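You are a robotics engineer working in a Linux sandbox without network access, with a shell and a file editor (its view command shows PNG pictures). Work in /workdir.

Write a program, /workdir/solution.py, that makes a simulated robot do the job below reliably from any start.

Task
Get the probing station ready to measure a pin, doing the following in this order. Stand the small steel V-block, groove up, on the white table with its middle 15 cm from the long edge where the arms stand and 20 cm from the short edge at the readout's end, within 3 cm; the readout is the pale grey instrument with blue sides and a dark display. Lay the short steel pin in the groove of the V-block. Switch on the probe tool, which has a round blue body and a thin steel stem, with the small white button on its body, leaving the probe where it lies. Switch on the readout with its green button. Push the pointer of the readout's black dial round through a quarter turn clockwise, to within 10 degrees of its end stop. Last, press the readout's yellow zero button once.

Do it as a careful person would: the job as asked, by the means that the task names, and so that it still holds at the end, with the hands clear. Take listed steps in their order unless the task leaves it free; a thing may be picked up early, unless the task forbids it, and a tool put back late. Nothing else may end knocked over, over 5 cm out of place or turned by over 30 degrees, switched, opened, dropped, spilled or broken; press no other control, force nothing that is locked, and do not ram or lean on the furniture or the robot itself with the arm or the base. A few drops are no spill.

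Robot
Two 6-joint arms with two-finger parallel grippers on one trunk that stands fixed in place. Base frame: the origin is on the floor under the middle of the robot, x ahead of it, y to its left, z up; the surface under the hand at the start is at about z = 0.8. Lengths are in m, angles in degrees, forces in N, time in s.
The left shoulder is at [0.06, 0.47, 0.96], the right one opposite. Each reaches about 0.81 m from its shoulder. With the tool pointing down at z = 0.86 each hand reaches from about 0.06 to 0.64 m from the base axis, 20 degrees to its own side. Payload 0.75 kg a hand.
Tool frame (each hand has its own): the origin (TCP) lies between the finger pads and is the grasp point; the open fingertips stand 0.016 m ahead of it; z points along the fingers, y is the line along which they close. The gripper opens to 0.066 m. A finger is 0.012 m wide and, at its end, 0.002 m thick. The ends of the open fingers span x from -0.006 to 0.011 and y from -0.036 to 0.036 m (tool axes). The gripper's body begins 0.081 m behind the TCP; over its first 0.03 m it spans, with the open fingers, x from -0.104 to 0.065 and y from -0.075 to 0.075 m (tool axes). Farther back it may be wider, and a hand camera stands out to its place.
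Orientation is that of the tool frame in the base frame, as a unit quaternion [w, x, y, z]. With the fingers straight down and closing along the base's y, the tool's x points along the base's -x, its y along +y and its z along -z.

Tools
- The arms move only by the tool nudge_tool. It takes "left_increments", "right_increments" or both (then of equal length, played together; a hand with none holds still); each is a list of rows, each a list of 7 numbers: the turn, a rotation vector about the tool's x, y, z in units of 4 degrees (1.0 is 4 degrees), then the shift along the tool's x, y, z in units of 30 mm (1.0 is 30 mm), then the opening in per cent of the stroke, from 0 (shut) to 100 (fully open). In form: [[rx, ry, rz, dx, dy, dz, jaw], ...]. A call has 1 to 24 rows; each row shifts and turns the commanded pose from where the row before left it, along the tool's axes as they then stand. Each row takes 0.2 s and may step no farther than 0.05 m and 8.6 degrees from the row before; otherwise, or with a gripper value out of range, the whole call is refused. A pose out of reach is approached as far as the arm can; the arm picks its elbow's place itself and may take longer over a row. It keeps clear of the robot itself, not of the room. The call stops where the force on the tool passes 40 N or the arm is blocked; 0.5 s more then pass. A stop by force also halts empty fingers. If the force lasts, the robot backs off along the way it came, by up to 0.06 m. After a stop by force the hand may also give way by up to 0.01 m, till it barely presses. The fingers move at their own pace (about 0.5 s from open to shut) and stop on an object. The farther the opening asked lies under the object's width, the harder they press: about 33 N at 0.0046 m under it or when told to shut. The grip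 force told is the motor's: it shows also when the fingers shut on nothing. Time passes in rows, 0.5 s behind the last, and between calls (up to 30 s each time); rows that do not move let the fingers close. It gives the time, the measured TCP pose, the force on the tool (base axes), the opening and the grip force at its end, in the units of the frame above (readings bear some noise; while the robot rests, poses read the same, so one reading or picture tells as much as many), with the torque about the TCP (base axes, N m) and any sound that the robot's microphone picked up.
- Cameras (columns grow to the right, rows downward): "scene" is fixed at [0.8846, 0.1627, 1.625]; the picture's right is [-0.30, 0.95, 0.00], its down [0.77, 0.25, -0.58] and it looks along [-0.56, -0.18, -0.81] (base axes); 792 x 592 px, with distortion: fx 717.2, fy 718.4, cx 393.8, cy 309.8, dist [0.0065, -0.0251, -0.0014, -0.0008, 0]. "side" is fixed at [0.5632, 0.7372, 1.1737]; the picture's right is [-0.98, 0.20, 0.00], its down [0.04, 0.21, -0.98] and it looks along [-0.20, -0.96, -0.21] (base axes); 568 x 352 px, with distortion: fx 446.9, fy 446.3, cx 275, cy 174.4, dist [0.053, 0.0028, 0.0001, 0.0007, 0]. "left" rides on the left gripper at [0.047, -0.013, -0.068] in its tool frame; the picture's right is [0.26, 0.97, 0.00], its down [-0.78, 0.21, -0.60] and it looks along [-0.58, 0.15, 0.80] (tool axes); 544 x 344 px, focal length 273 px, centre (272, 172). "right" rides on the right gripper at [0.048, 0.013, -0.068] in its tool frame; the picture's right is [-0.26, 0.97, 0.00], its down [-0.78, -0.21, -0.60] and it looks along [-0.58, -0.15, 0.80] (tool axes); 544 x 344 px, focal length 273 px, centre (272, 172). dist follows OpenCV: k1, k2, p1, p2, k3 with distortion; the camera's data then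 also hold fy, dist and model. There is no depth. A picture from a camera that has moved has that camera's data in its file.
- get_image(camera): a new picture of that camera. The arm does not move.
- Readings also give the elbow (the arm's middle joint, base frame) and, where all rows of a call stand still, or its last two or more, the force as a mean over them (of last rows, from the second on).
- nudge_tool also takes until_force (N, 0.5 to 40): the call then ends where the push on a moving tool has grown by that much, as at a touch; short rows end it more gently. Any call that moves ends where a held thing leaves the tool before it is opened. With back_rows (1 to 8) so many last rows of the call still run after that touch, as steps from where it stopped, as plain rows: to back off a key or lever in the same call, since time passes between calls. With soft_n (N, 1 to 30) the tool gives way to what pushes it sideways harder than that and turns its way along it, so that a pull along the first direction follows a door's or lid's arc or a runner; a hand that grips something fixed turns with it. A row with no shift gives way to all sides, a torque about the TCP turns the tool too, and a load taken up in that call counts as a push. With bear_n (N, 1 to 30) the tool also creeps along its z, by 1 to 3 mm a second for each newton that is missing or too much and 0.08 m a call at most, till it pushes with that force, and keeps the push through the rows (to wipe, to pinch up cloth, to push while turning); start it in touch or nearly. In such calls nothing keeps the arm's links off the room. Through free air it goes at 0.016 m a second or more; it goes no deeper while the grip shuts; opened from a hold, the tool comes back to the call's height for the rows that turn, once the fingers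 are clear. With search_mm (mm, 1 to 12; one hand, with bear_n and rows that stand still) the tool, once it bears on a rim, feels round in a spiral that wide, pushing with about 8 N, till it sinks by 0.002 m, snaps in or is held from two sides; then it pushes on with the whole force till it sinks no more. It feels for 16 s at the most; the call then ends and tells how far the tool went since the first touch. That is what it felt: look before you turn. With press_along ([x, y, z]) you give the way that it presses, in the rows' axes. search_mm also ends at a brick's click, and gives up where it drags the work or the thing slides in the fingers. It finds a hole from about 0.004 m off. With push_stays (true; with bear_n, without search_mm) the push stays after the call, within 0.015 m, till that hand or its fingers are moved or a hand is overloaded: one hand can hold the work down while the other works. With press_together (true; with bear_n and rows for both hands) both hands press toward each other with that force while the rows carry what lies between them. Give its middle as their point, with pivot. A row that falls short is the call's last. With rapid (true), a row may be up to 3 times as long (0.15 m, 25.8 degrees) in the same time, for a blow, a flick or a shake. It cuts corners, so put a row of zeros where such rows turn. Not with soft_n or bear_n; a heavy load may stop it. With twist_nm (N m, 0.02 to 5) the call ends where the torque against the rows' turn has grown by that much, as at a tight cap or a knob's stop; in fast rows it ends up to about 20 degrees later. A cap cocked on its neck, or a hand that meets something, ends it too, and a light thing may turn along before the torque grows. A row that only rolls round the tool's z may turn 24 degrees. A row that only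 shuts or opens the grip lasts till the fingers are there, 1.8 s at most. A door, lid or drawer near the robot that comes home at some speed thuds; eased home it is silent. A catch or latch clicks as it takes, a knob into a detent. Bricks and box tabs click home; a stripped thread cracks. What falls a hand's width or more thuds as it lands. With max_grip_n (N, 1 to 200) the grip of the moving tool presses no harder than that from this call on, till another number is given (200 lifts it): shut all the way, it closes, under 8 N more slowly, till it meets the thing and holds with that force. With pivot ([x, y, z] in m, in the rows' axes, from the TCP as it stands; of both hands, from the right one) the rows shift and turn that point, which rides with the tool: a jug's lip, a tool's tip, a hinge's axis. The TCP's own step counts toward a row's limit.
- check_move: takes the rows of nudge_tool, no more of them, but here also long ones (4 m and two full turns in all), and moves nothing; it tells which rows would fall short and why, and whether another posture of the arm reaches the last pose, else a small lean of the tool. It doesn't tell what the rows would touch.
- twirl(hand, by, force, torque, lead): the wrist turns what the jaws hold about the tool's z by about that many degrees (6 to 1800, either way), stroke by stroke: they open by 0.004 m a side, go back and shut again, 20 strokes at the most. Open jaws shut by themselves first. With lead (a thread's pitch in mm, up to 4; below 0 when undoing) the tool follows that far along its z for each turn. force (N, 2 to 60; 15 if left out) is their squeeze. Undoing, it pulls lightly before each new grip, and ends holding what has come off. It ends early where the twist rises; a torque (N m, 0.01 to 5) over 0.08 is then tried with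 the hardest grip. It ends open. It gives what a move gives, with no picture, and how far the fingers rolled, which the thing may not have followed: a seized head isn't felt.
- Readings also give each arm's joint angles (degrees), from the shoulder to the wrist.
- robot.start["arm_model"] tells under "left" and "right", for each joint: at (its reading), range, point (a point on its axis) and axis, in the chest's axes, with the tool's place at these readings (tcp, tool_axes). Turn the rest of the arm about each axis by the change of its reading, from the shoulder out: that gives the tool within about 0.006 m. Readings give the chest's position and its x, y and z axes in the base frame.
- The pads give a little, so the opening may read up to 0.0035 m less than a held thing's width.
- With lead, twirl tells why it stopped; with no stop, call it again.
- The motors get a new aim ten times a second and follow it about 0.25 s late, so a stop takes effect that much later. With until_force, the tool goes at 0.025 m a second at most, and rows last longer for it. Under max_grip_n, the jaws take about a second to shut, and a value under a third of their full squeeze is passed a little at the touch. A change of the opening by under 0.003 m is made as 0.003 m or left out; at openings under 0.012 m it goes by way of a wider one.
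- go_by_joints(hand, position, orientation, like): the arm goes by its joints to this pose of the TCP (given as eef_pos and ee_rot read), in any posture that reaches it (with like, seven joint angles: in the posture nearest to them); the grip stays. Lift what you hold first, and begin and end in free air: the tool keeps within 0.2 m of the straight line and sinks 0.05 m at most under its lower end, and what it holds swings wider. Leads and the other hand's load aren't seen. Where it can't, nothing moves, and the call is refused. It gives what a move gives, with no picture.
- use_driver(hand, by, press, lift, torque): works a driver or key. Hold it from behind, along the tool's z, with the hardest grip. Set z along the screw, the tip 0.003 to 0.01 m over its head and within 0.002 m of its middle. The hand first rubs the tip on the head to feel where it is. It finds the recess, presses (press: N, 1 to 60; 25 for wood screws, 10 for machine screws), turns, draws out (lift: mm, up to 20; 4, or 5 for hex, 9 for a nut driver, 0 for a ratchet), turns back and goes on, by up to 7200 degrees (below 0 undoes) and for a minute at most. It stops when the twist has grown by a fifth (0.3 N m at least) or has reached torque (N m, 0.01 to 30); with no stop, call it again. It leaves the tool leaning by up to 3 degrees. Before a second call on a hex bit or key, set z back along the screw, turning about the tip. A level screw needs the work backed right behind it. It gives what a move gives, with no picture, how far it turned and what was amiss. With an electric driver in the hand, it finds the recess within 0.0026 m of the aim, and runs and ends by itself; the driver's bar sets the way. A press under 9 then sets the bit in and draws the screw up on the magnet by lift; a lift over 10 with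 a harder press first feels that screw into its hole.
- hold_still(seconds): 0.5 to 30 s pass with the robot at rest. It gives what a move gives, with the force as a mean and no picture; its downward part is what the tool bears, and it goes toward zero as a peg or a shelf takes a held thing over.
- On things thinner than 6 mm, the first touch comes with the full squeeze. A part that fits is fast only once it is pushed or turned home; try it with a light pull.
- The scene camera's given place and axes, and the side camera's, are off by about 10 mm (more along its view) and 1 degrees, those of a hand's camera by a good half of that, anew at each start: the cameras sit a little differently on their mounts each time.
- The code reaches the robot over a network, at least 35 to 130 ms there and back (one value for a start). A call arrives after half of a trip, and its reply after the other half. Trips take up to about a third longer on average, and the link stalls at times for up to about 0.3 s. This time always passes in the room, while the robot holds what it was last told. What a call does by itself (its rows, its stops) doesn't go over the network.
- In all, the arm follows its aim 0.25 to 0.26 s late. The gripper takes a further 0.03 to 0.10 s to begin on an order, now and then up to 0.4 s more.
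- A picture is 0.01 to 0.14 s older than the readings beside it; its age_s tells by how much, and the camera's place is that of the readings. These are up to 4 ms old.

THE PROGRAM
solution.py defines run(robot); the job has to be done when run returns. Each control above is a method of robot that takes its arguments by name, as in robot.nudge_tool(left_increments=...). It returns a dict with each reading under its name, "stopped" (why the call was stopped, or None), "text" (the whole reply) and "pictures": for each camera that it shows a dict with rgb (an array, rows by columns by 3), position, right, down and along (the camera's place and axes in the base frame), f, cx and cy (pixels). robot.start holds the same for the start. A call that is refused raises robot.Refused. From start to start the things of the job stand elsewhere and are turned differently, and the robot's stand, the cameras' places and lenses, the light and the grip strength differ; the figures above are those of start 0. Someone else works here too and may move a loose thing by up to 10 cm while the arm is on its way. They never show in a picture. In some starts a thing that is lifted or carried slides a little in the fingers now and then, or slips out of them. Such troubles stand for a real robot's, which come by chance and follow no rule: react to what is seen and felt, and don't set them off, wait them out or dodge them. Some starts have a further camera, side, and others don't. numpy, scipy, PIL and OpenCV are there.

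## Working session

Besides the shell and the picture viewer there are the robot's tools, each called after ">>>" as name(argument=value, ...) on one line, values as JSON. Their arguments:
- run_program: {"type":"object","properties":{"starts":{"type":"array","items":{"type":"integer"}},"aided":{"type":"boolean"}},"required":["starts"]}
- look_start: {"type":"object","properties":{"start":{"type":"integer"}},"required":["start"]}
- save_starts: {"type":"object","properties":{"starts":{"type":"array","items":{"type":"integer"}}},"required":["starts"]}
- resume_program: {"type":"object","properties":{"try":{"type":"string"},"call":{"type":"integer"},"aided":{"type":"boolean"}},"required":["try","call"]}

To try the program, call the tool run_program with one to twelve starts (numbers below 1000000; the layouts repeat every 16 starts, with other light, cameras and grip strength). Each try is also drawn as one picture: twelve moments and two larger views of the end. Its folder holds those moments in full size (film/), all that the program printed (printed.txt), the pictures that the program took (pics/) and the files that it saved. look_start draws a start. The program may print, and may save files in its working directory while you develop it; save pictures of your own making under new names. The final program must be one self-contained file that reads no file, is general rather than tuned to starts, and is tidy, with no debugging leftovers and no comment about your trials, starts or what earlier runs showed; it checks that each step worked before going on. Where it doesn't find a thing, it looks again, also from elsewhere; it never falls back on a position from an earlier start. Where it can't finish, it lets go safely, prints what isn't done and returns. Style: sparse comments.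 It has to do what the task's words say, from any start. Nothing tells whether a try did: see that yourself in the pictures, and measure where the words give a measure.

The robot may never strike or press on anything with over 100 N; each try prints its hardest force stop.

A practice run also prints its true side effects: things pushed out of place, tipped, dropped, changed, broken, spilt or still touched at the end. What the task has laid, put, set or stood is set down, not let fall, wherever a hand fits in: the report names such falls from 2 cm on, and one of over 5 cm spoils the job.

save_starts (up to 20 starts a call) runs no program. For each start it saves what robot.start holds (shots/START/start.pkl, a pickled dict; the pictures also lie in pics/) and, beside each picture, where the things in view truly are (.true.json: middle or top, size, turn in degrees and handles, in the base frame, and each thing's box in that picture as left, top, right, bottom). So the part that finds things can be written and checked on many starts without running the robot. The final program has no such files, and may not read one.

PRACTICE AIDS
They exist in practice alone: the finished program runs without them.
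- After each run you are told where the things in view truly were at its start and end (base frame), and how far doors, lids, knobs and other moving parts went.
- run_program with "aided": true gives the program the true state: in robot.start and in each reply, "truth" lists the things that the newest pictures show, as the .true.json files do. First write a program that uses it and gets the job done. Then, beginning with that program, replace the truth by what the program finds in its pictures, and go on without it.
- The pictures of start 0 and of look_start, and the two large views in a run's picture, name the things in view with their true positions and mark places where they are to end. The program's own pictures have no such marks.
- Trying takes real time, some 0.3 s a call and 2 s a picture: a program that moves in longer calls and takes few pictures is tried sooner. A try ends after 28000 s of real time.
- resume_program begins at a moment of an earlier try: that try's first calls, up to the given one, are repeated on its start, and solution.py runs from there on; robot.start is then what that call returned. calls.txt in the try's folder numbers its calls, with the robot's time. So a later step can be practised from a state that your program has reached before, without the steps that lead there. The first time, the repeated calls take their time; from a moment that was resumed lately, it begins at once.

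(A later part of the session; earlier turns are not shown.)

```bash
cd /workdir; cat dev/job.py
```

```text
HEADINGS = np.radians(np.arange(0, 360, 10))
TILTS = np.radians(np.arange(8, 57, 4))
CRUISE = 1.0
TAIL = np.array([-0.0174, -0.0046, 0.019])

# Ways to hold a thing: its turn against the hand's heading, extra cost, width; the tool point over its middle;
# the fingers' opening on the way in; the height of the fingertips over the table.
Handling = namedtuple("Handling", "grips point opening height middle")
BLOCK_HANDLING = Handling([(0, 0, BLOCK[1]), (9, 0.7, BLOCK[0]), (18, 0, BLOCK[1]), (27, 0.7, BLOCK[0])],
                          np.array([0.003, 0, 0.004]), OPEN, 0.006, 0.016)
PIN_HANDLING = Handling([(0, 0, 2 * PIN_RADIUS), (18, 0, 2 * PIN_RADIUS)], np.array([0.007, 0, 0.013]), 0.028, 0.0, 0.004)
Move = namedtuple("Move", "hand tilt turn width heading target")


def stance(point, R, tool_point, height):
    """The TCP that has the tool point over the point, and the lowest fingertip corner at the height."""
    p = np.r_[point[:2], 0] - R @ tool_point
    p[..., 2] = height - np.minimum((R @ NOSE)[..., 2], (R @ HEEL)[..., 2])
    return p


def strain(hand, p, R):
    """A cost that grows as the arm nears full stretch."""
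    out = np.linalg.norm(p - WRIST * R[..., 2] - hand.kin.shoulder, axis=-1)
    return (np.maximum(out - 0.53, 0) / 0.02) ** 2 + 1000.0 * ((out > 0.595) | (out < 0.2))


class Job:
    def __init__(self, robot):
        self.robot = robot
        self.hands = [Hand(robot, "left"), Hand(robot, "right")]
        self.busy = list(self.hands)
        self.shift = np.zeros(3)
        self.panel = self.block = self.pin = self.probe = None
        self.misses = []

    # Moving about

    def rise(self, hand):
        if hand.p[2] < CRUISE - 0.02:
            hand.line(hand.within_reach(hand.p + 0.04 * UP, hand.R, 0.585), speed=0.08)
            hand.line(hand.within_reach(np.r_[hand.p[:2], max(CRUISE, hand.p[2])], hand.R), speed=0.15)

    def park(self, but=None):
        for hand in [h for h in self.busy if h is not but]:
            self.rise(hand)
            hand.travel(hand.kin.shoulder + [0.22, 0, 0.18], attitude(0))
            self.busy.remove(hand)

    def bring(self, hand, p, R):
        """Takes the open hand to a pose, from above unless it is near already."""
        self.park(but=hand)
        if hand not in self.busy:
            self.busy.append(hand)
        if np.linalg.norm(hand.p - p) > 0.12 or np.linalg.norm(rotvec(hand.R.T @ R)) > 0.5:
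            self.rise(hand)
            hand.travel(hand.within_reach(np.r_[p[:2], max(p[2], CRUISE)], R), R)
        hand.grip(OPEN)
        hand.line(hand.within_reach(p, R, 0.575), R, 0.12)

    # Finding things

    def overview(self, picture=None):
        view = View(picture or self.robot.get_image(camera="scene")["pictures"]["scene"])
        view.p = view.p + self.shift
        return view

    def views(self):
        """Wide pictures, one after another: the fixed camera's with the arms aside, then the hands'."""
        self.park()
        yield self.overview()
        for out in (0.32, 0.48):
            for hand in self.hands:
                for share in (1.0, 0.4):
                    yaw = share * hand.bearing(np.array([0.45, 0]))
                    self.bring(hand, hand.kin.shoulder + out * heading(yaw) + 0.12 * UP, attitude(yaw, 0.25))
                    yield hand.look()

    def search(self, name, find, first=None):
        for view in chain([first] if first else [], self.views()):
            found = find(view)
            if found is not None:
                return found
        raise Failed(f"the {name} was not found")

    def hide_readout(self, view):
        corners = np.array(list(product(*CASE.T)))
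        view.hide(corners @ about_z(self.panel[2]).T + [*self.panel[:2], PANEL], 3)
        return view

    def hide_steel(self, view):
        """Leaves out what could be taken for the pin: the block and the probe's stem."""
        corners = np.array(list(product((-0.5, 0.5), (-0.5, 0.5), (0, 1)))) * BLOCK
        view.hide(corners @ about_z(self.block[2]).T + [*self.block[:2], TABLE], 1)
        if self.probe is not None:
            view.hide(np.array(list(product(*STEM.T))) @ about_z(self.panel[2]).T + self.probe, 1)
        return view

    def spot_panel(self, view):
        score, *place = find_panel(view, (0.5, 0), 0.55)
        return np.r_[place, 0, 0, 0] if score > 0.55 else None

    def spot_probe(self, view):
        score, point = find_probe(view, (0.5, 0), 0.45)
        return point if score > 0.25 else None

    def spot_corner(self, view):
        return find_corner(self.hide_readout(view), self.panel[:2] - 0.25 * heading(self.panel[2])[:2], 0.5,
                           self.panel[2], 6)

    def spot(self, view, outline):
        for score, *place in scan(self.hide_readout(view), outline, (0.5, 0), 0.4):
            if score > 0.3 and all(np.linalg.norm(miss - place[:2]) > 0.01 for miss in self.misses):
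                return np.r_[place, 0, 0, 0]
        return None

    def spot_block(self, view):
        return self.spot(view, block_outline)

    def spot_pin(self, view):
        return self.spot(self.hide_steel(view), pin_outline)

    def survey(self):
        """Finds the readout and the table's corner, and from them the block's place."""
        picture = self.robot.start["pictures"]["scene"]
        self.panel = self.search("readout", self.spot_panel, self.overview(picture))
        rough, yaw, whole = self.search("table's edge", self.spot_corner, self.overview(picture))
        corner = rough
        for attempt in range(6):
            hand = min(self.hands, key=lambda h: np.linalg.norm(h.kin.shoulder - corner))
            R = attitude(hand.bearing(corner) + np.clip(wrap(yaw - np.pi / 4 - hand.bearing(corner)), -1.2, 1.2))
            self.bring(hand, corner + (0.09 + 0.02 * attempt) * UP, R)
            found = find_corner(hand.look(), corner, 0.16, yaw, 8)
            if found is None:
                continue
            miss, corner = np.linalg.norm(found[0] - corner), found[0]
            if found[2] and miss < 0.05:
                break
        else:
            raise Failed("the table's corner was not found")
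        if whole and np.linalg.norm(corner - rough) < 0.07:
            self.shift = corner - rough
            self.panel[:2] += self.shift[:2]
        self.goal = corner + about_z(yaw) @ [0.15, -0.20, 0]
        self.block = self.search("V-block", self.spot_block, self.overview(picture))
        self.probe = self.spot_probe(self.overview(picture))
        self.pin = self.spot_pin(self.overview(picture))
        self.map_clutter(self.overview(picture))

    # Planning

    def map_clutter(self, view):
        light = cv2.GaussianBlur(np.log(view.rgb.mean(2) + 8), (0, 0), 1.0)
        edges = np.hypot(cv2.Sobel(light, -1, 1, 0), cv2.Sobel(light, -1, 0, 1)) / 8 > 0.04
        taken = edges | (light < np.log(view.white.mean()) - 0.6) | (self.hide_readout(view).clear == 0)
        taken = cv2.morphologyEx(taken.astype(np.float32), cv2.MORPH_CLOSE, np.ones((15, 15)))
        self.clutter_view, self.clutter_map = view, cv2.dilate(taken, np.ones((7, 7)))
        for thing, size in ((self.block, 0.05), (self.pin, 0.03)):
            if thing is not None:
                outline = np.r_[tuple(circle([*thing[:2], TABLE + z], size, 12)[:, 0] for z in (0, 0.7 * size))]
                cv2.fillConvexPoly(self.clutter_map, cv2.convexHull(view.project(outline).astype(np.int32)), 0)

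    def cluttered(self, points):
        """Whether something may stand there: the table is hidden both behind a point and under it."""
        under = points * [1, 1, 0] + TABLE * UP
        taken = [sample(self.clutter_map, self.clutter_view.project(at)) for at in (points, under)]
        return (taken[0] * taken[1] > 0.5) & (points[..., 2] < PANEL + 0.03)

    def effort(self, hand, point, headings, handling, height):
        """The cost of standing over the point, for each heading and tilt."""
        R = np.array([[attitude(yaw, tilt) for tilt in TILTS] for yaw in headings])
        p = stance(point, R, handling.point, height)
        fingers = FINGER[:2] + [0, handling.opening / 2 + 0.005, 0]
        parts = p[..., None, :] + np.r_[BODY, fingers, fingers * [1, -1, 1]] @ R.swapaxes(-1, -2)
        low = np.maximum(TABLE + 0.03 - parts[..., :len(BODY), 2].min(-1), 0)
        twist = np.abs(wrap(np.array(headings) - hand.bearing(point)))[:, None]
        return (strain(hand, p, R) + 1.5 * TILTS ** 2 + (low / 0.01) ** 2 + 0.2 * twist ** 2 + 1000.0 * (twist > 2.0)
                + 2.0 * self.cluttered(parts - 0.012 * UP).sum(-1))

    def options(self, thing, target, handling, rise=0.0, headings=HEADINGS):
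        """The cheapest move for each direction that the thing's axis may have at the target."""
        count = len(headings) // 2
        costs, moves = np.full(count, np.inf), [None] * count
        for hand in self.hands:
            place = self.effort(hand, target, headings, handling, TABLE + handling.height + rise)
            for turn, extra, width in handling.grips:
                pick = self.effort(hand, thing, [thing[2] + HEADINGS[turn]], handling, TABLE + handling.height)
                for k, row in enumerate(pick + place + extra):
                    axis = (k - turn) % count
                    if row.min() < costs[axis]:
                        costs[axis] = row.min()
                        moves[axis] = Move(hand, TILTS[row.argmin()], HEADINGS[turn], width, headings[k], target)
        return costs, moves

    def plan_block(self):
        """One move toward the goal that leaves the groove handy for the pin; by way of the other hand if need be."""
        after = 0 if self.pin is None else self.options(self.pin, self.goal, PIN_HANDLING, APEX)[0]
        costs, moves = self.options(self.block, self.goal, BLOCK_HANDLING)
        best, move = (costs + after).min(), moves[(costs + after).argmin()]
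        if best > 10:
            for share in (0.4, 0.7, 1.0):
                halt = np.r_[(1 - share) * self.block[:2] + share * self.goal[:2], TABLE]
                for cost, first, axis in list(zip(*self.options(self.block, halt, BLOCK_HANDLING), HEADINGS))[::2]:
                    if cost + 4 < best:
                        cost += 4 + (self.options(np.r_[halt[:2], axis], self.goal, BLOCK_HANDLING)[0] + after).min()
                        best, move = (cost, first) if cost < best else (best, move)
        self.cost = best
        if best > 1000:
            raise Failed("the V-block is out of reach")
        return move

    def plan_pin(self):
        costs, moves = self.options(self.pin, self.block, PIN_HANDLING, APEX, self.block[2] + np.array([0, np.pi]))
        self.cost = costs[0]
        return moves[0] if costs[0] < 1000 else None

    # Carrying

    def holding(self, hand, width):
        return width - 0.0045 < hand.opening < width + 0.004

    def hover(self, hand, thing, R, handling, distance):
        """Looks at a thing on the table from that far off."""
        point = np.r_[thing[:2], TABLE + handling.middle]
        p = hand.vantage(point, R, distance)
        self.bring(hand, p + max(point[2] + 0.04 - p[2], 0) * UP, R)
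        return self.hide_readout(hand.look())

    def inspect(self, move, thing, handling, measure):
        """Closes in on a thing, looking twice; gives its place and whether the hand is ready to take it."""
        yaw = thing[2]
        for distance, radius, slack in ((0.18, 0.06, 0.04), (0.12, 0.02, 0.015)):
            view = self.hover(move.hand, thing, attitude(yaw + move.turn, move.tilt), handling, distance)
            seen = measure(view, thing, radius)
            if seen is None:
                return measure(view, thing, 0.15), False
            turned = wrap(seen[2] - yaw, np.pi)
            if np.linalg.norm(seen[:2] - thing[:2]) > slack or abs(turned) > 0.3:
                return seen, False
            yaw += turned
            thing = np.r_[seen[:2], yaw, seen[3:]]
        return thing, True

    def carry(self, hand, p, R, width, within=0.01):
        """Moves a held thing; tells whether it is still held."""
        for _ in range(4):
            hand.line(p, R, 0.06)
            if not self.holding(hand, width) or np.linalg.norm(hand.p - p) < within:
                break
        return self.holding(hand, width)

    def back_off(self, hand, distance=0.05):
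        hand.line(hand.within_reach(hand.p + distance * UP, hand.R, 0.585), speed=0.06)

    def under(self, hand, handling, turn):
        """The place of a thing that was in the fingers."""
        point = hand.p + hand.R @ handling.point
        return np.r_[point[:2], np.arctan2(-hand.R[0, 1], hand.R[1, 1]) - turn, 0, 0, 0]

    def move_block(self, move):
        hand, way = move.hand, BLOCK_HANDLING
        R = attitude(self.block[2] + move.turn, move.tilt)
        height = TABLE + self.block[3] + way.height
        p = stance(self.block, R, way.point, height)
        hand.reach(p + 0.032 * UP, R, 0.05, 0.003)
        hand.line(p, R, 0.04)
        if hand.p[2] < p[2] + 0.008:
            hand.reach(p, R, 0.04, 0.003)
            hand.grip(0)
        height += hand.p[2] - p[2]
        end = attitude(move.heading, move.tilt)
        route = np.linspace(np.r_[self.block[:2], TABLE + 0.012], move.target + 0.012 * UP, 12)
        sweep = route[:, None] + circle([0, 0, 0], 0.035, 12)[:, 0]
        lift = 0.05 if self.cluttered(sweep).mean() > 0.03 else 0.027
        if self.holding(hand, move.width) and self.carry(hand, hand.p + lift * UP, R, move.width, 0.012):
            p = stance(move.target, end, way.point, height)
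            if self.carry(hand, p + lift * UP, end, move.width, 0.012):
                hand.lower(p + 0.006 * UP, end, 0.035)
        self.block = self.under(hand, way, move.turn)
        hand.grip(OPEN)
        self.back_off(hand, 0.035)

    def view_block(self, hand, R):
        """Measures the block from close by; gives the picture if the block was there."""
        view = self.hover(hand, self.block, R, BLOCK_HANDLING, 0.135)
        seen = measure_block(view, self.block, 0.04)
        self.block = self.search("V-block", self.spot_block) if seen is None else seen
        return None if seen is None else view

    def block_stands(self, slack):
        return np.linalg.norm(self.block[:2] - self.goal[:2]) < slack

    def stand_block(self):
        for _ in range(14):
            move = self.plan_block()
            seen, ready = self.inspect(move, self.block, BLOCK_HANDLING, measure_block)
            if seen is None:
                self.misses.append(self.block[:2])
                seen = self.search("V-block", self.spot_block)
            self.block = seen
            if ready:
                self.move_block(move)
                if self.view_block(move.hand, move.hand.R) and self.block_stands(0.012) and self.pin_can_follow():
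                    return
        raise Failed("the V-block did not get to its place")

    def pin_can_follow(self):
        return self.pin is None or self.plan_pin() is not None

    def take_pin(self, move):
        hand, way = move.hand, PIN_HANDLING
        R = attitude(self.pin[2] + move.turn, move.tilt)
        hand.grip(way.opening)
        hand.reach(stance(self.pin, R, way.point, TABLE + 0.018), R, 0.04, 0.003)
        hand.lower(stance(self.pin, R, way.point, TABLE + 0.008), R, 0.035)
        hand.grip(0)
        return self.holding(hand, move.width) and self.carry(hand, hand.p + 0.045 * UP, R, move.width)

    def put_pin(self, move):
        """Lays the held pin in the groove, or back on the table if the block is no longer in its place."""
        hand, way = move.hand, PIN_HANDLING
        R = attitude(move.heading, move.tilt)
        p = stance(self.block, R, way.point, TABLE + 0.052)
        if not self.carry(hand, p - 0.012 * heading(move.heading), R, move.width, 0.005):
            return
        seen = measure_block(self.hide_readout(hand.look()), self.block, 0.03)
        if seen is None or np.linalg.norm(seen[:2] - self.goal[:2]) > 0.02:
            R = attitude(self.pin[2] + move.turn, move.tilt)
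            if self.carry(hand, stance(self.pin, R, way.point, TABLE + 0.052), R, move.width):
                hand.lower(stance(self.pin, R, way.point, TABLE + 0.012), R, 0.035)
            return
        self.block = seen
        R = attitude(move.heading + wrap(seen[2] - move.heading, np.pi), move.tilt)
        p = stance(seen, R, way.point, TABLE + seen[3] + APEX + 0.009)
        if self.carry(hand, p + 0.016 * UP, R, move.width, 0.002):
            hand.line(p, R, 0.02)

    def lay_pin(self):
        for _ in range(12):
            if self.pin is None:
                self.pin = self.search("pin", self.spot_pin)
            if not (self.block_stands(0.02) and self.pin_can_follow()):
                self.stand_block()
            move, was = self.plan_pin(), self.pin
            self.pin, ready = self.inspect(move, self.pin, PIN_HANDLING,
                                           lambda view, *where: measure_pin(self.hide_steel(view), *where))
            if self.pin is None:
                self.misses.append(was[:2])
            if not ready:
                continue
            taken = self.take_pin(move)
            if taken:
                self.put_pin(move)
            self.pin = self.under(move.hand, PIN_HANDLING, move.turn)
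            move.hand.grip(0.014)
            self.back_off(move.hand, 0.03)
            if taken:
                view = self.view_block(move.hand, attitude(move.heading, move.tilt))
                if view and pin_in_groove(view, self.block):
                    return
                if np.linalg.norm(self.pin[:2] - self.block[:2]) < 0.04:
                    self.pin = None
        raise Failed("the pin did not get into the groove")

    # Controls

    def press(self, hand, point, R, corner):
        """Presses a button once with the shut fingers; tells whether it clicked."""
        hand.grip(0)
        p = point - R @ corner
        hand.reach(p + 0.012 * UP, R, 0.05)
        hand.heard = ""
        for depth in np.arange(0.001, 0.017, 0.003):
            hand.line(p - depth * UP, R, 0.015)
            if "click" in hand.heard:
                break
        hand.line(p + 0.025 * UP, R, 0.06)
        return "click" in hand.heard

    def switch_probe(self):
        for _ in range(6):
            if self.probe is None:
                self.probe = self.search("probe", self.spot_probe)
            poses = [(hand, attitude(hand.bearing(self.probe), tilt)) for hand in self.hands for tilt in TILTS[2:]]
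            hand, R = min(poses, key=lambda pose: strain(pose[0], self.probe - pose[1] @ NOSE, pose[1]) + pose[1][2, 2])
            for distance, radius in ((0.19, 0.14), (0.125, 0.03)):
                self.bring(hand, hand.vantage(self.probe, R, distance), R)
                score, self.probe = find_probe(hand.look(), self.probe, radius)
                if score < 0.25:
                    self.probe = None
                    break
            else:
                if self.press(hand, self.probe, R, NOSE):
                    self.bring(hand, hand.vantage(self.probe, R, 0.125), R)
                    find_probe(hand.look(), self.probe, 0.03)
                    return
        raise Failed("the probe did not switch on")

    def on_panel(self, point):
        return about_z(self.panel[2]) @ point + [*self.panel[:2], PANEL + self.panel[3]]

    def face_panel(self):
        """Picks the hand and its attitude: fingers low and flat, the camera over them."""
        poses = []
        for hand, turn, tilt, roll in product(self.hands, np.radians(np.arange(-40, 41, 5)),
                                              np.radians(np.arange(34, 59, 4)), (8, 15, 25)):
            R = attitude(self.panel[2] + turn, tilt, np.radians(180 + roll))
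            spots = [self.on_panel(at) - R @ HEEL for at in (GREEN, np.array([-0.01, -0.01, 0.01]))]
            cost = max(strain(hand, p, R) for p in spots) + 2 * tilt ** 2 + (turn / 0.45) ** 2 + ((roll - 8) / 20) ** 2
            poses.append((cost, hand, R, spots))
        for cost, hand, R, spots in sorted(poses, key=lambda pose: pose[0])[:150]:
            joints = [hand.kin.solve(p, R) for p in spots]
            if all(q is not None and abs(q[5]) < 2.9 for q in joints) and joints[0][5] * joints[1][5] > 0:
                return hand, R
        raise Failed("the readout is out of reach")

    def view_panel(self, hand, R, control):
        """Measures the readout anew, near a control; gives the picture."""
        for attempt in range(4):
            if attempt or not self.panel[3]:
                self.bring(hand, hand.vantage(self.on_panel(GREEN / 2), R, 0.2 + 0.02 * attempt), R)
                view = hand.look()
                score, *place = find_panel(view, self.panel, 0.2)
                seen = measure_panel(view, np.r_[place, 0, 0, 0]) if score > 0.4 else None
                if seen is None:
                    continue
                self.panel = seen
            self.bring(hand, hand.vantage(self.on_panel(control), R, 0.145), R)
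            view = hand.look()
            seen = measure_panel(view, self.panel)
            if seen is not None:
                self.panel = seen
                return view
        raise Failed("the readout's controls were not found")

    def press_panel(self, button, name):
        hand, R = self.stand
        for _ in range(3):
            self.view_panel(hand, R, button)
            if self.press(hand, self.on_panel(button), R, HEEL):
                return
        raise Failed(f"the {name} button did not click")

    def switch_readout(self):
        self.stand = self.face_panel()
        self.press_panel(GREEN, "green")
        self.view_display()

    def view_display(self):
        hand, R = self.stand
        self.bring(hand, hand.vantage(self.on_panel(np.array([-0.05, 0.04, 0])), R, 0.2), R)
        hand.look()

    def push_dial(self, hand, R, angle):
        """Pushes the tail of the pointer round with the flat of the right finger, as hard as it takes."""
        nose = NOSE + [0, hand.opening / 2, 0]
        slant = wrap(self.panel[2] - np.arctan2(R[1, 2], R[0, 2])) + 0.1
        angles, path = np.arange(angle - 0.15, np.radians(105), 0.02), []
        for turned in angles:
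            overlap = 0.006 + 0.008 * max(slant - turned, 0)
            path.append(self.on_panel(about_z(-turned) @ TAIL + overlap * heading(-max(slant, turned))))
        path = np.array(path) - R @ nose
        start = path[0] - 0.009 * heading(self.panel[2] - max(slant, angle) + np.pi / 2)
        hand.reach(start + 0.02 * UP, R, 0.05, 0.003)
        hand.reach(start, R, 0.03, 0.003)
        force, at = np.zeros(3), 0
        for _ in range(40):
            aim = path[min(at + 10, len(path) - 1)]
            hand.push(aim, R, force)
            now = hand.p + (hand.R - R) @ nose
            at = np.linalg.norm((path - now)[:, :2], axis=1).argmin()
            force += 400 * (aim - now) * [1, 1, 0]
            if angles[at] > np.radians(86) or np.linalg.norm(force) > (16 if angles[at] < np.radians(72) else 7):
                break
        hand.relax()
        hand.line(hand.p - 0.006 * heading(self.panel[2]), R, 0.03)
        hand.line(hand.p + 0.03 * UP, R, 0.05)

    def turn_dial(self):
        hand, R = self.stand
        for _ in range(8):
            angle = dial_angle(self.view_panel(hand, R, np.array([0, 0.01, 0.015])), self.panel)
            if angle is None:
                continue
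            if angle > np.radians(84):
                return
            self.push_dial(hand, R, angle)
        raise Failed("the dial did not get to its end stop")

    def zero(self):
        self.press_panel(YELLOW, "yellow")
        self.view_display()

    def leave(self):
        self.park()


def run(robot):
    job = Job(robot)
    steps = [("find the place for the V-block", job.survey), ("stand the V-block there", job.stand_block),
             ("lay the pin in the groove", job.lay_pin), ("switch on the probe", job.switch_probe),
             ("switch on the readout", job.switch_readout), ("turn the dial", job.turn_dial),
             ("press the zero button", job.zero)]
    try:
        while steps:
            steps[0][1]()
            steps.pop(0)
    except (Failed, robot.Refused) as reason:
        print(f"Stopped: {reason}. Not done: {', '.join(name for name, _ in steps)}.")
    job.leave()
```

```bash
cd /workdir; cat dev/cam.py dev/see.py dev/hand.py
```

```text
class View:
    """A picture with its camera."""

    def __init__(self, picture):
        self.rgb = picture["rgb"].astype(np.float32)
        axes = np.array([picture["right"], picture["down"], picture["along"]]).T
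        self.R = Rotation.from_matrix(axes).as_matrix()
        self.p = np.array(picture["position"], float)
        self.f = np.array([picture["f"], picture.get("fy", picture["f"])])
        self.c = np.array([picture["cx"], picture["cy"]])
        self.dist = np.array(picture["dist"], float) if "dist" in picture else None
        self.size = np.array(self.rgb.shape[1::-1])
        self.clear = np.ones(self.rgb.shape[:2], np.float32)
        self.pivot = self.p
        light = self.rgb.mean(2)
        low, high = np.percentile(light, [80, 95])
        self.white = self.rgb[(light >= low) & (light <= high)].mean(0)

    def project(self, points):
        local = (points - self.p) @ self.R
        xy = local[..., :2] / np.maximum(local[..., 2:], 1e-3)
        if self.dist is not None:
            k1, k2, p1, p2, k3 = self.dist
            x, y = xy[..., 0], xy[..., 1]
            r2 = np.minimum(x * x + y * y, 1.0)
            xy = xy * (1 + r2 * (k1 + r2 * (k2 + r2 * k3)))[..., None] + np.stack(
                [2 * p1 * x * y + p2 * (r2 + 2 * x * x), p1 * (r2 + 2 * y * y) + 2 * p2 * x * y], -1)
        return xy * self.f + self.c

    def hit(self, pixels, z):
        """Where the pixels' rays meet the level z."""
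        xy = (np.asarray(pixels, float) - self.c) / self.f
        if self.dist is not None:
            xy = cv2.undistortPoints(xy.reshape(-1, 1, 2), np.eye(3), self.dist).reshape(xy.shape)
        rays = np.concatenate([xy, np.ones_like(xy[..., :1])], -1) @ self.R.T
        return self.p + rays * (z - self.p[2]) / np.minimum(rays[..., 2:], -1e-3)

    def hide(self, points, margin=0):
        """Leaves out the part of the picture that these points span."""
        hull = cv2.convexHull(np.clip(self.project(points), -3000, 3000).astype(np.int32))
        cv2.fillConvexPoly(self.clear, hull, 0)
        cv2.polylines(self.clear, [hull], True, 0, 2 * margin + 1)

    def levelled(self, lean):
        view, turn = copy.copy(self), rot(-np.asarray(lean))
        view.p, view.R = self.pivot + turn @ (self.p - self.pivot), turn @ self.R
        return view

    def scale(self, point):
        """Pixels to the metre at the point."""
        return self.f[0] / max((point - self.p) @ self.R[:, 2], 0.02)


def sample(image, pixels):
    flat = np.clip(pixels.reshape(-1, 2), -9, 9999).astype(np.float32)
    count = len(flat)
    flat = np.pad(flat, ((0, -count % 512), (0, 0))).reshape(-1, 512, 2)
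    values = cv2.remap(image, flat, None, cv2.INTER_LINEAR, borderValue=0)
    return values.reshape((-1,) + image.shape[2:])[:count].reshape(pixels.shape[:-1] + image.shape[2:])


def segment(a, b, count, margin=0.1):
    """Edge samples: pairs of a point and one a little farther along."""
    a, b = np.array(a, float), np.array(b, float)
    points = a + np.linspace(margin, 1 - margin, count)[:, None] * (b - a)
    return np.stack([points, points + 0.01 * (b - a)], 1)


def circle(centre, radius, count, u=(1, 0, 0), v=(0, 1, 0), span=(0, 2 * np.pi)):
    angles = np.linspace(*span, count, endpoint=False)[:, None, None] + np.array([0, 0.02])[:, None]
    return np.array(centre) + radius * (np.cos(angles) * u + np.sin(angles) * v)


def edge_pixels(view, edges):
    """Places in the picture, and normals there."""
    pixels = view.project(edges)
    along = pixels[..., 1, :] - pixels[..., 0, :]
    along /= np.linalg.norm(along, axis=-1, keepdims=True) + 1e-12
    return pixels[..., 0, :], np.stack([-along[..., 1], along[..., 0]], -1)


def fit_edges(view, model, x, spread, ranges, prior=None, contrast=None):
    """Fits model(x)'s edges to the picture's; gives x and the share of edges that were met.

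    `contrast` gives for each edge the colour weights of the step expected along its normal.
    """
    x = np.array(x, float)
    prior, spread = x.copy() if prior is None else prior, np.array(spread, float)
    smooth = cv2.GaussianBlur(view.rgb, (0, 0), 0.8)
    for extent in ranges:
        at, normal = edge_pixels(view, model(x))
        offsets = np.arange(-extent - 1.5, extent + 1.6, 0.5)
        along = np.stack([normal[:, 1], -normal[:, 0]], -1)
        lines = at[:, None] + offsets[:, None] * normal[:, None]
        profile = sum(sample(smooth, lines + k * along[:, None]) for k in (-1.5, 0, 1.5)) / 3
        step = (profile[:, 4:] - profile[:, :-4]) / 2
        if contrast is None:
            strength = np.sqrt((step ** 2).mean(-1))
        else:
            strength = np.maximum((step * contrast[:, None]).sum(-1), 0)
        strength *= sample(view.clear, lines[:, 2:-2]) > 0.99
        left, mid, right = strength[:, :-2], strength[:, 1:-1], strength[:, 2:]
        offsets = offsets[3:-3]
        peaks = (mid >= left) & (mid > right) & (left > 0) & (right > 0)
        best = np.argmax(np.sqrt(mid) * peaks * np.exp(-(offsets / extent) ** 2), 1)
        rows = np.arange(len(at))
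        a, b, c = left[rows, best], mid[rows, best], right[rows, best]
        found = offsets[best] + 0.25 * (a - c) / np.minimum(a - 2 * b + c, -1e-6)
        trust = peaks[rows, best] * np.clip(b / 3.0 - 0.25, 0, 1)
        found = np.where(trust > 0, found, 0.0)
        J = np.stack([((view.project(model(x + d)[:, 0]) - at) * normal).sum(1) * 1e3
                      for d in np.diag(spread) * 1e-3], 1)
        move = np.zeros(len(x))
        for _ in range(6):
            miss = found - J @ move
            weight = 0.5 * trust / (1 + (miss / max(0.7, 0.25 * extent)) ** 2) ** 2
            move = np.linalg.solve(J.T @ (J * weight[:, None]) + np.eye(len(x)),
                                   J.T @ (weight * found) + (prior - x) / spread)
        x += move * spread
    seen = sample(view.clear, at) > 0.99
    met = trust * (np.abs(found - J @ move) < 1.0)
    fit_edges.last = (at, normal, found, trust, J, move)
    return x, met[seen].sum() / max(seen.sum(), 0.5 * len(at))


TABLE = 0.8
BLOCK = np.array([0.050, 0.040, 0.032])
APEX = 0.0175
PIN_RADIUS, PIN_LENGTH = 0.004, 0.040


class Top:
    """A picture redrawn from above on the level z; columns run along `yaw`."""

    def __init__(self, view, z, centre, radius, step, yaw=0.0):
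        self.half, self.step = int(radius / step), step
        self.origin, self.axes = np.r_[centre[:2], z], about_z(yaw)
        ticks = np.arange(2 * self.half + 1)
        self.points = self.point(*np.meshgrid(ticks, ticks))
        pixels = view.project(self.points)
        blur = np.clip(0.4 * step * view.scale(self.origin), 0.5, 2.0)
        rgb = sample(cv2.GaussianBlur(view.rgb, (0, 0), blur), pixels)
        self.clear = cv2.erode(sample(view.clear, pixels), np.ones((5, 5))) > 0.99
        self.log = np.log((rgb + 8) / (view.white + 8)).astype(np.float32)
        self.light = self.log.mean(2)

    def point(self, column, row):
        local = np.stack([column - self.half, row - self.half, 0 * row], -1)
        return self.origin + self.step * local @ self.axes.T

    def slope(self, blur):
        smooth = cv2.GaussianBlur(self.light, (0, 0), blur)
        return [cv2.Sobel(smooth, -1, *d) / 8 * self.clear for d in ((1, 0), (0, 1))]

    def spot(self, image, inner, outer):
        """Means over a disc and over a ring round each pixel."""
        n = int(outer[1] / self.step) + 1
        r = np.hypot(*np.mgrid[-n:n + 1, -n:n + 1]) * self.step
        clear = self.clear.astype(np.float32)
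        kernels = [k / k.sum() for k in (1.0 * (r <= inner), 1.0 * ((r >= outer[0]) & (r <= outer[1])))]
        return [cv2.filter2D(image * clear, -1, k) / np.maximum(cv2.filter2D(clear, -1, k), 0.3) for k in kernels]


def block_model():
    """Edge samples of the V-block, groove along x, with the normals of the faces that show them."""
    l, w, h = BLOCK[0] / 2, BLOCK[1] / 2, BLOCK[2]
    profile = np.array([(0, -w, 0), (0, -w, h), (0, 0.006 - w, h), (0, 0, APEX),
                        (0, w - 0.006, h), (0, w, h), (0, w, 0)])
    sides = np.roll(profile, -1, 0) - profile
    normals = np.cross([1, 0, 0], sides)
    edges, faces = [], []
    for i, corner in enumerate(profile):
        parts = [(segment(corner - [l, 0, 0], corner + [l, 0, 0], 12), normals[i - 1])]
        for end in np.array([[l, 0, 0], [-l, 0, 0]]):
            count = max(2, int(np.linalg.norm(sides[i]) / 0.004))
            parts.append((segment(corner + end, corner + end + sides[i], count, 0.15), end))
        for samples, other in parts:
            edges.append(samples)
            faces += [(normals[i], other)] * len(samples)
    return np.concatenate(edges), np.array(faces)


BLOCK_EDGES, BLOCK_FACES = block_model()


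def block_outline(eye):
    facing = ((eye - BLOCK_EDGES[:, :1]) * BLOCK_FACES).sum(-1) > 0
    x, y, z = np.abs(BLOCK_EDGES[:, 0]).T
    hollow = (x < BLOCK[0] / 2 - 1e-4) & (y < 1e-4)
    return BLOCK_EDGES[np.where(hollow, facing.all(1), facing.any(1))]


def pin_outline(eye):
    axis, end = UP * PIN_RADIUS, np.array([PIN_LENGTH / 2, 0, 0])
    side = np.cross([1, 0, 0], eye - axis)
    side *= PIN_RADIUS / np.linalg.norm(side)
    lines = [segment(axis + k * side - end, axis + k * side + end, 12, 0.05) for k in (-0.9, 0, 0.9)]
    ends = [segment(axis + k * end - side, axis + k * end + side, 4, 0.25) for k in (-1, 1)]
    return np.concatenate(lines + ends)


def steel_field(top):
    """Edge directions (angles doubled), what is not bare table, and what is not steel."""
    dx, dy = top.slope(0.7)
    ridge = cv2.Canny((1000 * dx).astype(np.int16), (1000 * dy).astype(np.int16), 8, 8, L2gradient=True) > 0
    power = dx ** 2 + dy ** 2
    edges = np.dstack([dx ** 2 - dy ** 2, 2 * dx * dy]) * (ridge / (power + 0.022 ** 2))[..., None]
    edges = 2.5 * cv2.GaussianBlur(edges, (0, 0), 1.0)
    edges /= np.maximum(np.linalg.norm(edges, axis=2, keepdims=True), 1)
    busy = np.maximum(ridge * np.clip(np.sqrt(power) / 0.03 - 1, 0, 1), np.clip(-0.3 - 0.5 * top.light, 0, 0.2))
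    foreign = np.maximum((np.ptp(top.log, axis=2) - 0.45) / 0.3, (-top.light - 1.2) / 0.4)
    field = np.dstack([edges, busy, np.clip(foreign, 0, 1)]).astype(np.float32)
    field[~top.clear] = 0, 0, 0.03, 0.2
    return field


def stencil(view, outline, place, top, size):
    """What steel_field should look like round a thing at (x, y, yaw, z)."""
    turn, origin = about_z(place[2]), np.array([place[0], place[1], place[3]])
    points = outline((view.p - origin) @ turn) @ turn.T + origin
    flat = view.p + (points - view.p) * (top.origin[2] - view.p[2]) / np.minimum(points[..., 2:] - view.p[2], -1e-3)
    pixels = (flat - origin)[..., :2] / top.step + size
    angle = 2 * np.arctan2(*(pixels[:, 1] - pixels[:, 0]).T[::-1])
    at = np.clip(pixels[:, 0].round().astype(np.int32), 0, 2 * size)
    result = np.zeros((2 * size + 1, 2 * size + 1, 4), np.float32)
    np.add.at(result[..., :2], (at[:, 1], at[:, 0]), -np.stack([np.cos(angle), np.sin(angle)], 1) / len(at))
    outside = cv2.fillConvexPoly(np.ones(result.shape[:2], np.uint8), cv2.convexHull(at), 0)
    gap = cv2.distanceTransform(outside, cv2.DIST_L2, 3) * top.step
    ring = (gap > 0.006) & (gap < 0.014)
    result[ring, 2] = -700 / max(ring.sum(), 1) / np.sqrt((gap == 0).sum()) / 7
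    result[gap == 0, 3] = -1 / (gap == 0).sum()
    return result


def scan(view, outline, centre, radius, z=TABLE, yaws=np.radians(np.arange(0, 180, 7.5))):
    """Places (score, x, y, yaw) near the centre where the outline fits the picture, best first."""
    middle = z + outline(UP)[..., 2].mean()
    step, size = 0.0012, 50
    cell = int(np.clip(0.1 * (view.p[2] - z), 0.01, max(radius, 0.01)) / step)
    count = int(np.ceil(radius / (2 * cell * step) - 0.5))
    top = Top(view, middle, centre, ((2 * count + 1) * cell + size + 2) * step, step)
    field, found = steel_field(top), []
    for row in top.half + 2 * cell * np.arange(-count, count + 1):
        for column in top.half + 2 * cell * np.arange(-count, count + 1):
            patch = field[row - cell - size:row + cell + size + 1, column - cell - size:column + cell + size + 1]
            core = np.s_[row - cell - 8:row + cell + 9, column - cell - 8:column + cell + 9]
            if (top.clear[core] & (top.light[core] > -0.7) & (np.abs(field[core][..., :2]).max(2) > 0.3)).sum() < 20:
                continue
            x, y, _ = top.point(column, row)
            scores = np.array([cv2.matchTemplate(patch, stencil(view, outline, (x, y, yaw, z), top, size),
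                                                 cv2.TM_CCORR) for yaw in yaws])
            k, i, j = np.unravel_index(scores.argmax(), scores.shape)
            found.append((scores.max(), *top.point(column + j - cell, row + i - cell)[:2], yaws[k]))
    kept = []
    for item in sorted(found, reverse=True):
        if all(np.hypot(item[1] - other[1], item[2] - other[2]) > 0.025 for other in kept):
            kept.append(item)
    return np.array(kept).reshape(-1, 4)


# The readout's frame: origin under the dial's middle, x toward its back, y toward the green button.
PANEL = 0.915
GREEN, YELLOW = np.array([-0.005, 0.113, 0.005]), np.array([-0.005, 0.065, 0.005])
CASE = np.array([[-0.064, -0.087, TABLE - PANEL], [0.120, 0.171, 0.005]])
PROBE_BUTTON = 0.867
STEM = np.array([[-0.175, -0.01, -0.045], [-0.02, 0.01, -0.025]])


def find_panel(view, centre, radius):
    """Score, x, y and yaw of the readout, from its row of green, yellow and black controls."""
    top = Top(view, PANEL + 0.005, centre, radius, 0.002)
    red, green, blue = np.moveaxis(top.log, 2, 0)
    pale = np.clip(top.spot(top.light, 0, (0.026, 0.032))[1] / 0.4 + 2.5, 0, 1) * top.clear
    marks = []
    for image, inner, outer, unit in ((-top.light, 0.013, (0.028, 0.036), 1.0),
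                                      (green - red, 0.008, (0.013, 0.018), 0.3),
                                      ((red + green) / 2 - blue, 0.008, (0.013, 0.018), 0.4)):
        inside, around = top.spot(image, inner, outer)
        marks.append((pale * np.tanh(np.maximum(inside - around, 0) / unit)).astype(np.float32))
    rows, columns = np.nonzero(marks[0] > 0.4)
    if not len(rows):
        return np.zeros(4)
    yaws = np.radians(np.arange(-180, 180, 1.5))
    score = marks[0][rows, columns][:, None]
    for mark, offset in zip(marks[1:], (GREEN, YELLOW)):
        shifts = np.array([about_z(yaw) @ offset for yaw in yaws])[:, :2] / top.step
        score = score * sample(mark, np.stack([columns, rows], 1)[:, None] + shifts)
    k, turn = np.unravel_index(score.argmax(), score.shape)
    return np.r_[np.cbrt(score.max()), top.point(columns[k], rows[k])[:2], yaws[turn]]


def find_probe(view, centre, radius):
    """Score and place of a pale button set in a blue band."""
    top = Top(view, PROBE_BUTTON, centre, radius, 0.001 if radius > 0.1 else 0.0005)
    red, green, blue = np.moveaxis(top.log, 2, 0)
    tint = np.clip(np.minimum(blue - red, 2 * (green - red)) / 0.8, 0, 1) * (blue > -1.6)
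    inside, around = top.spot(tint.astype(np.float32), 0.005, (0.007, 0.010))
    bright = np.clip(top.spot(top.light, 0.005, (0.007, 0.010))[0] / 0.5 + 2.5, 0, 1)
    score = (around - inside) * bright * top.clear
    row, column = np.unravel_index(score.argmax(), score.shape)
    return score.max(), top.point(column, row)


def find_corner(view, centre, radius, yaw, slack):
    """The table's corner at the readout's end: (point, yaw of the inward normal, whether seen).

    Where the short edge is out of sight, the point is where the long edge leaves the picture.
    """
    step = radius / 200
    best = (0,)
    for turn in yaw + np.radians(np.arange(-slack, slack + 0.1, 0.5)):
        top = Top(view, TABLE, centre, radius, step, turn)
        table = np.clip(top.light / 0.25 + 2.2, 0, 1) * (np.ptp(top.log, axis=2) < 0.25)
        dx, dy = [np.clip(d / 0.06, -1, 1) for d in top.slope(1.0)]
        support = dx * np.roll(table, -5, 1)
        if support.sum(0).max() > best[0]:
            best = (support.sum(0).max(), turn, top, support, -dy * np.roll(table, 5, 0))
    if best[0] < 15:
        return None
    _, turn, top, support, ends = best
    column = int(support.sum(0).argmax())
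    along = support[:, column] - 0.5 * top.clear[:, column]
    last = int(np.argmax(np.cumsum(along) * top.clear[:, column]))
    window = slice(max(last - 12, 0), last + 13)
    across = ends[window, column + 3:column + 60].sum(1)
    if across.max() < 6:
        return top.point(column, last), turn, False
    return top.point(column, window.start + int(across.argmax())), turn, True


def place_of(view, points, x, z):
    """Points of a thing at x = (x, y, yaw, dz, rx, ry); rx and ry take up the hand's unread lean."""
    placed = points @ about_z(x[2]).T + [x[0], x[1], z + x[3]]
    return (placed - view.pivot) @ rot([x[4], x[5], 0]).T + view.pivot


def fit_thing(view, outline, x, z, contrast=None):
    origin = np.array([x[0], x[1], z])
    edges = outline((view.p - origin) @ about_z(x[2]))
    ranges = np.maximum(view.scale(origin) * np.array([0.004, 0.003, 0.002, 0.001, 0]), 2)
    return fit_edges(view, lambda x: place_of(view, edges, x, z), x, [0.02, 0.02, 0.2, 0.004, 0.05, 0.05],
                     ranges, np.r_[x[:3], 0, 0, 0], contrast)


def measure_block(view, centre, radius):
    """The block's place in a close picture, or None."""
    across = np.cross(UP, np.r_[centre[:2], 0] - view.p)
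    best, share = None, 0.0
    for lean in np.radians([0, 3.5, -3.5])[:, None] * across / np.linalg.norm(across):
        for score, *guess in scan(view.levelled(lean), block_outline, centre, radius)[:1]:
            x, met = fit_thing(view, block_outline, np.r_[guess, 0, lean[:2]], TABLE)
            if score > 0.15 and met > share and abs(x[3]) < 0.02:
                best, share = x, met
        if share > 0.7:
            break
    measure_block.last = best, share
    return best if share > 0.45 else None


def measure_pin(view, centre, radius):
    found = scan(view, pin_outline, centre, radius)
    measure_pin.last = found
    if not len(found) or found[0, 0] < 0.25:
        return None
    fine = scan(view, pin_outline, found[0, 1:3], 0, yaws=found[0, 3] + np.radians(np.arange(-8, 9, 2)))
    return np.r_[np.r_[fine, found][0, 1:], 0, 0, 0]


def pin_in_groove(view, block):
    """An empty groove shows one step of light at its bottom; the pin adds streaks along it."""
    axis = np.array([0, 0, APEX + PIN_RADIUS * np.sqrt(2)])
    eye = (view.p - [block[0], block[1], TABLE]) @ about_z(block[2]) - axis
    side = np.cross([1, 0, 0], eye) / np.linalg.norm(eye[1:])
    points = axis + np.linspace(-0.01, 0.01, 21)[:, None, None] * [1, 0, 0] + np.linspace(-0.005, 0.005, 41)[:, None] * side
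    profile = np.log(sample(view.rgb.mean(2), view.project(place_of(view, points, block, TABLE))).mean(0) + 20)
    pin_in_groove.last = np.abs(np.diff(profile)).sum() - np.ptp(profile)
    return pin_in_groove.last > 0.25


def panel_outline(eye):
    parts = []
    for centre, radius, count in ((GREEN, 0.010, 24), (YELLOW, 0.010, 24), (0.0055 * UP, 0.0168, 32)):
        rim = circle(centre, radius, count)
        rim[((rim[:, 0] - centre) * (eye - rim[:, 0]))[:, :2].sum(1) > 0, :, 2] = 0
        parts.append(rim)
    cheeks = [segment([-0.05, -0.068, 0], [0.1, -0.068, 0], 20), segment([0.1, 0.152, 0], [-0.05, 0.152, 0], 20)]
    return np.concatenate(parts + cheeks)


def measure_panel(view, guess):
    contrast = np.repeat([(1, 0, 0), (0, 0, 1), (0.3, 0.3, 0.3), (-1, 0, 0)], [24, 24, 32, 40], 0)
    x, share = fit_thing(view, panel_outline, guess, PANEL, contrast)
    x, share = fit_thing(view, panel_outline, x, PANEL, contrast)
    measure_panel.last = x, share
    return x if share > 0.5 else None


def dial_angle(view, panel):
    """How far the dial's bar stands clockwise from the readout's x, by its edges and white line."""
    view = view.levelled(np.r_[panel[4:], 0])
    best = (0, None)
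    for angle in np.radians(np.arange(-10, 101, 1.0)):
        top = Top(view, PANEL + panel[3] + 0.022, panel, 0.022, 0.0004, panel[2] - angle)
        profile = top.light[:, top.half + 23:top.half + 38].mean(1)
        line = profile - np.maximum(np.roll(profile, 6), np.roll(profile, -6))
        sides = np.abs(top.slope(1.0)[1][:, top.half - 38:top.half + 38].mean(1))
        sides = cv2.dilate(sides[:, None], np.ones((5, 1)))[:, 0]
        score = np.maximum(line, 0) * (0.02 + np.roll(sides, 11) + np.roll(sides, -11))
        best = max(best, (score[top.half - 6:top.half + 7].max(), angle), key=lambda item: item[0])
    dial_angle.last = best
    return best[1] if best[0] > 0.005 else None


NOSE = np.array([0.010, 0, TIP])
HEEL = np.array([0.0, 0, TIP])
FINGER = np.array([(0.0174, 0.0166, -0.02), (0.010, 0.0015, TIP), NOSE, HEEL, (-0.0123, 0.0032, -0.02)])
BODY = np.array([(x, y, z) for x, half, z in ((0.062, 0.03, -0.068), (0.065, 0.075, -0.081), (0, 0.075, -0.081),
                                              (-0.115, 0.03, -0.096)) for y in np.linspace(-half, half, 5)])


class Hand(Arm):
    """An arm with its camera."""

    def __init__(self, robot, side):
        super().__init__(robot, side)
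        view = View(robot.start["pictures"][side])
        self.told = self.mount = (view.p - self.p) @ self.R, self.R.T @ view.R
        self.mount_share = 0.4
        self.calibrate(view)

    def calibrate(self, view):
        """Finds the camera's true mount from the outline of the open fingers."""
        view = copy.copy(view)
        view.p, view.R = self.told
        a, b, c, d, e = FINGER + [0, self.opening / 2, 0]
        edges = np.concatenate([segment(a, b, 14, 0.06), segment(c, d, 8, 0.2), segment(d, e, 14, 0.06)])
        edges = np.concatenate([edges, edges[:, ::-1] * [1, -1, 1]])
        light = cv2.GaussianBlur(np.log(view.rgb.mean(2) + 15), (0, 0), 2.5)
        slope = np.dstack([cv2.Sobel(light, -1, 1, 0), cv2.Sobel(light, -1, 0, 1)]) / 8
        ticks = np.arange(-0.016, 0.0161, 0.001)
        shifts = np.stack(np.meshgrid(ticks, ticks, ticks[::2]), -1).reshape(-1, 3) @ view.R.T
        at, normal = edge_pixels(view, edges - shifts[:, None, None])
        shift = shifts[np.tanh((sample(slope, at) * normal).sum(-1) / 0.08).mean(1).argmax()]
        x, share = fit_edges(view, lambda x: (edges - view.p - x[:3]) @ rot(x[3:]) + view.p, np.r_[shift, 0, 0, 0],
                             [0.005] * 3 + [0.01] * 3, [6, 3, 2], np.zeros(6), np.ones((len(edges), 3)) / 3)
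        if share > self.mount_share:
            self.mount, self.mount_share = (view.p + x[:3], rot(x[3:]) @ view.R), share

    def look(self):
        view = View(self.robot.get_image(camera=self.side)["pictures"][self.side])
        if self.opening > 0.06 and self.mount_share < 0.95:
            self.calibrate(view)
        R = view.R @ self.told[1].T
        p = view.p - R @ self.told[0]
        view.p, view.R, view.pivot = p + R @ self.mount[0], R @ self.mount[1], p + R @ (NOSE + HEEL) / 2
        finger = np.r_[FINGER, 2.1 * FINGER[[0, 4]] - 1.1 * FINGER[[1, 3]]] + [0, self.opening / 2, 0]
        for side in (1, -1):
            view.hide(p + (finger * [1, side, 1]) @ R.T, 4)
        return view

    def within_reach(self, p, R, most=0.55):
        """The position, drawn in toward the shoulder as far as the arm needs."""
        out = p - WRIST * R[:, 2] - self.kin.shoulder
        room = np.sqrt(max(most ** 2 - out[2] ** 2, 0.01))
        return p - np.r_[out[:2], 0] * max(0, 1 - room / np.linalg.norm(out[:2]))

    def bearing(self, point):
        out = point[:2] - self.kin.shoulder[:2]
        return np.arctan2(out[1], out[0])

    def vantage(self, point, R, distance):
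        """Where the camera has the point in the upper half of its picture, clear of the fingers."""
        return point - R @ (self.mount[0] + distance * self.mount[1] @ [0, -0.33, 0.94])
```

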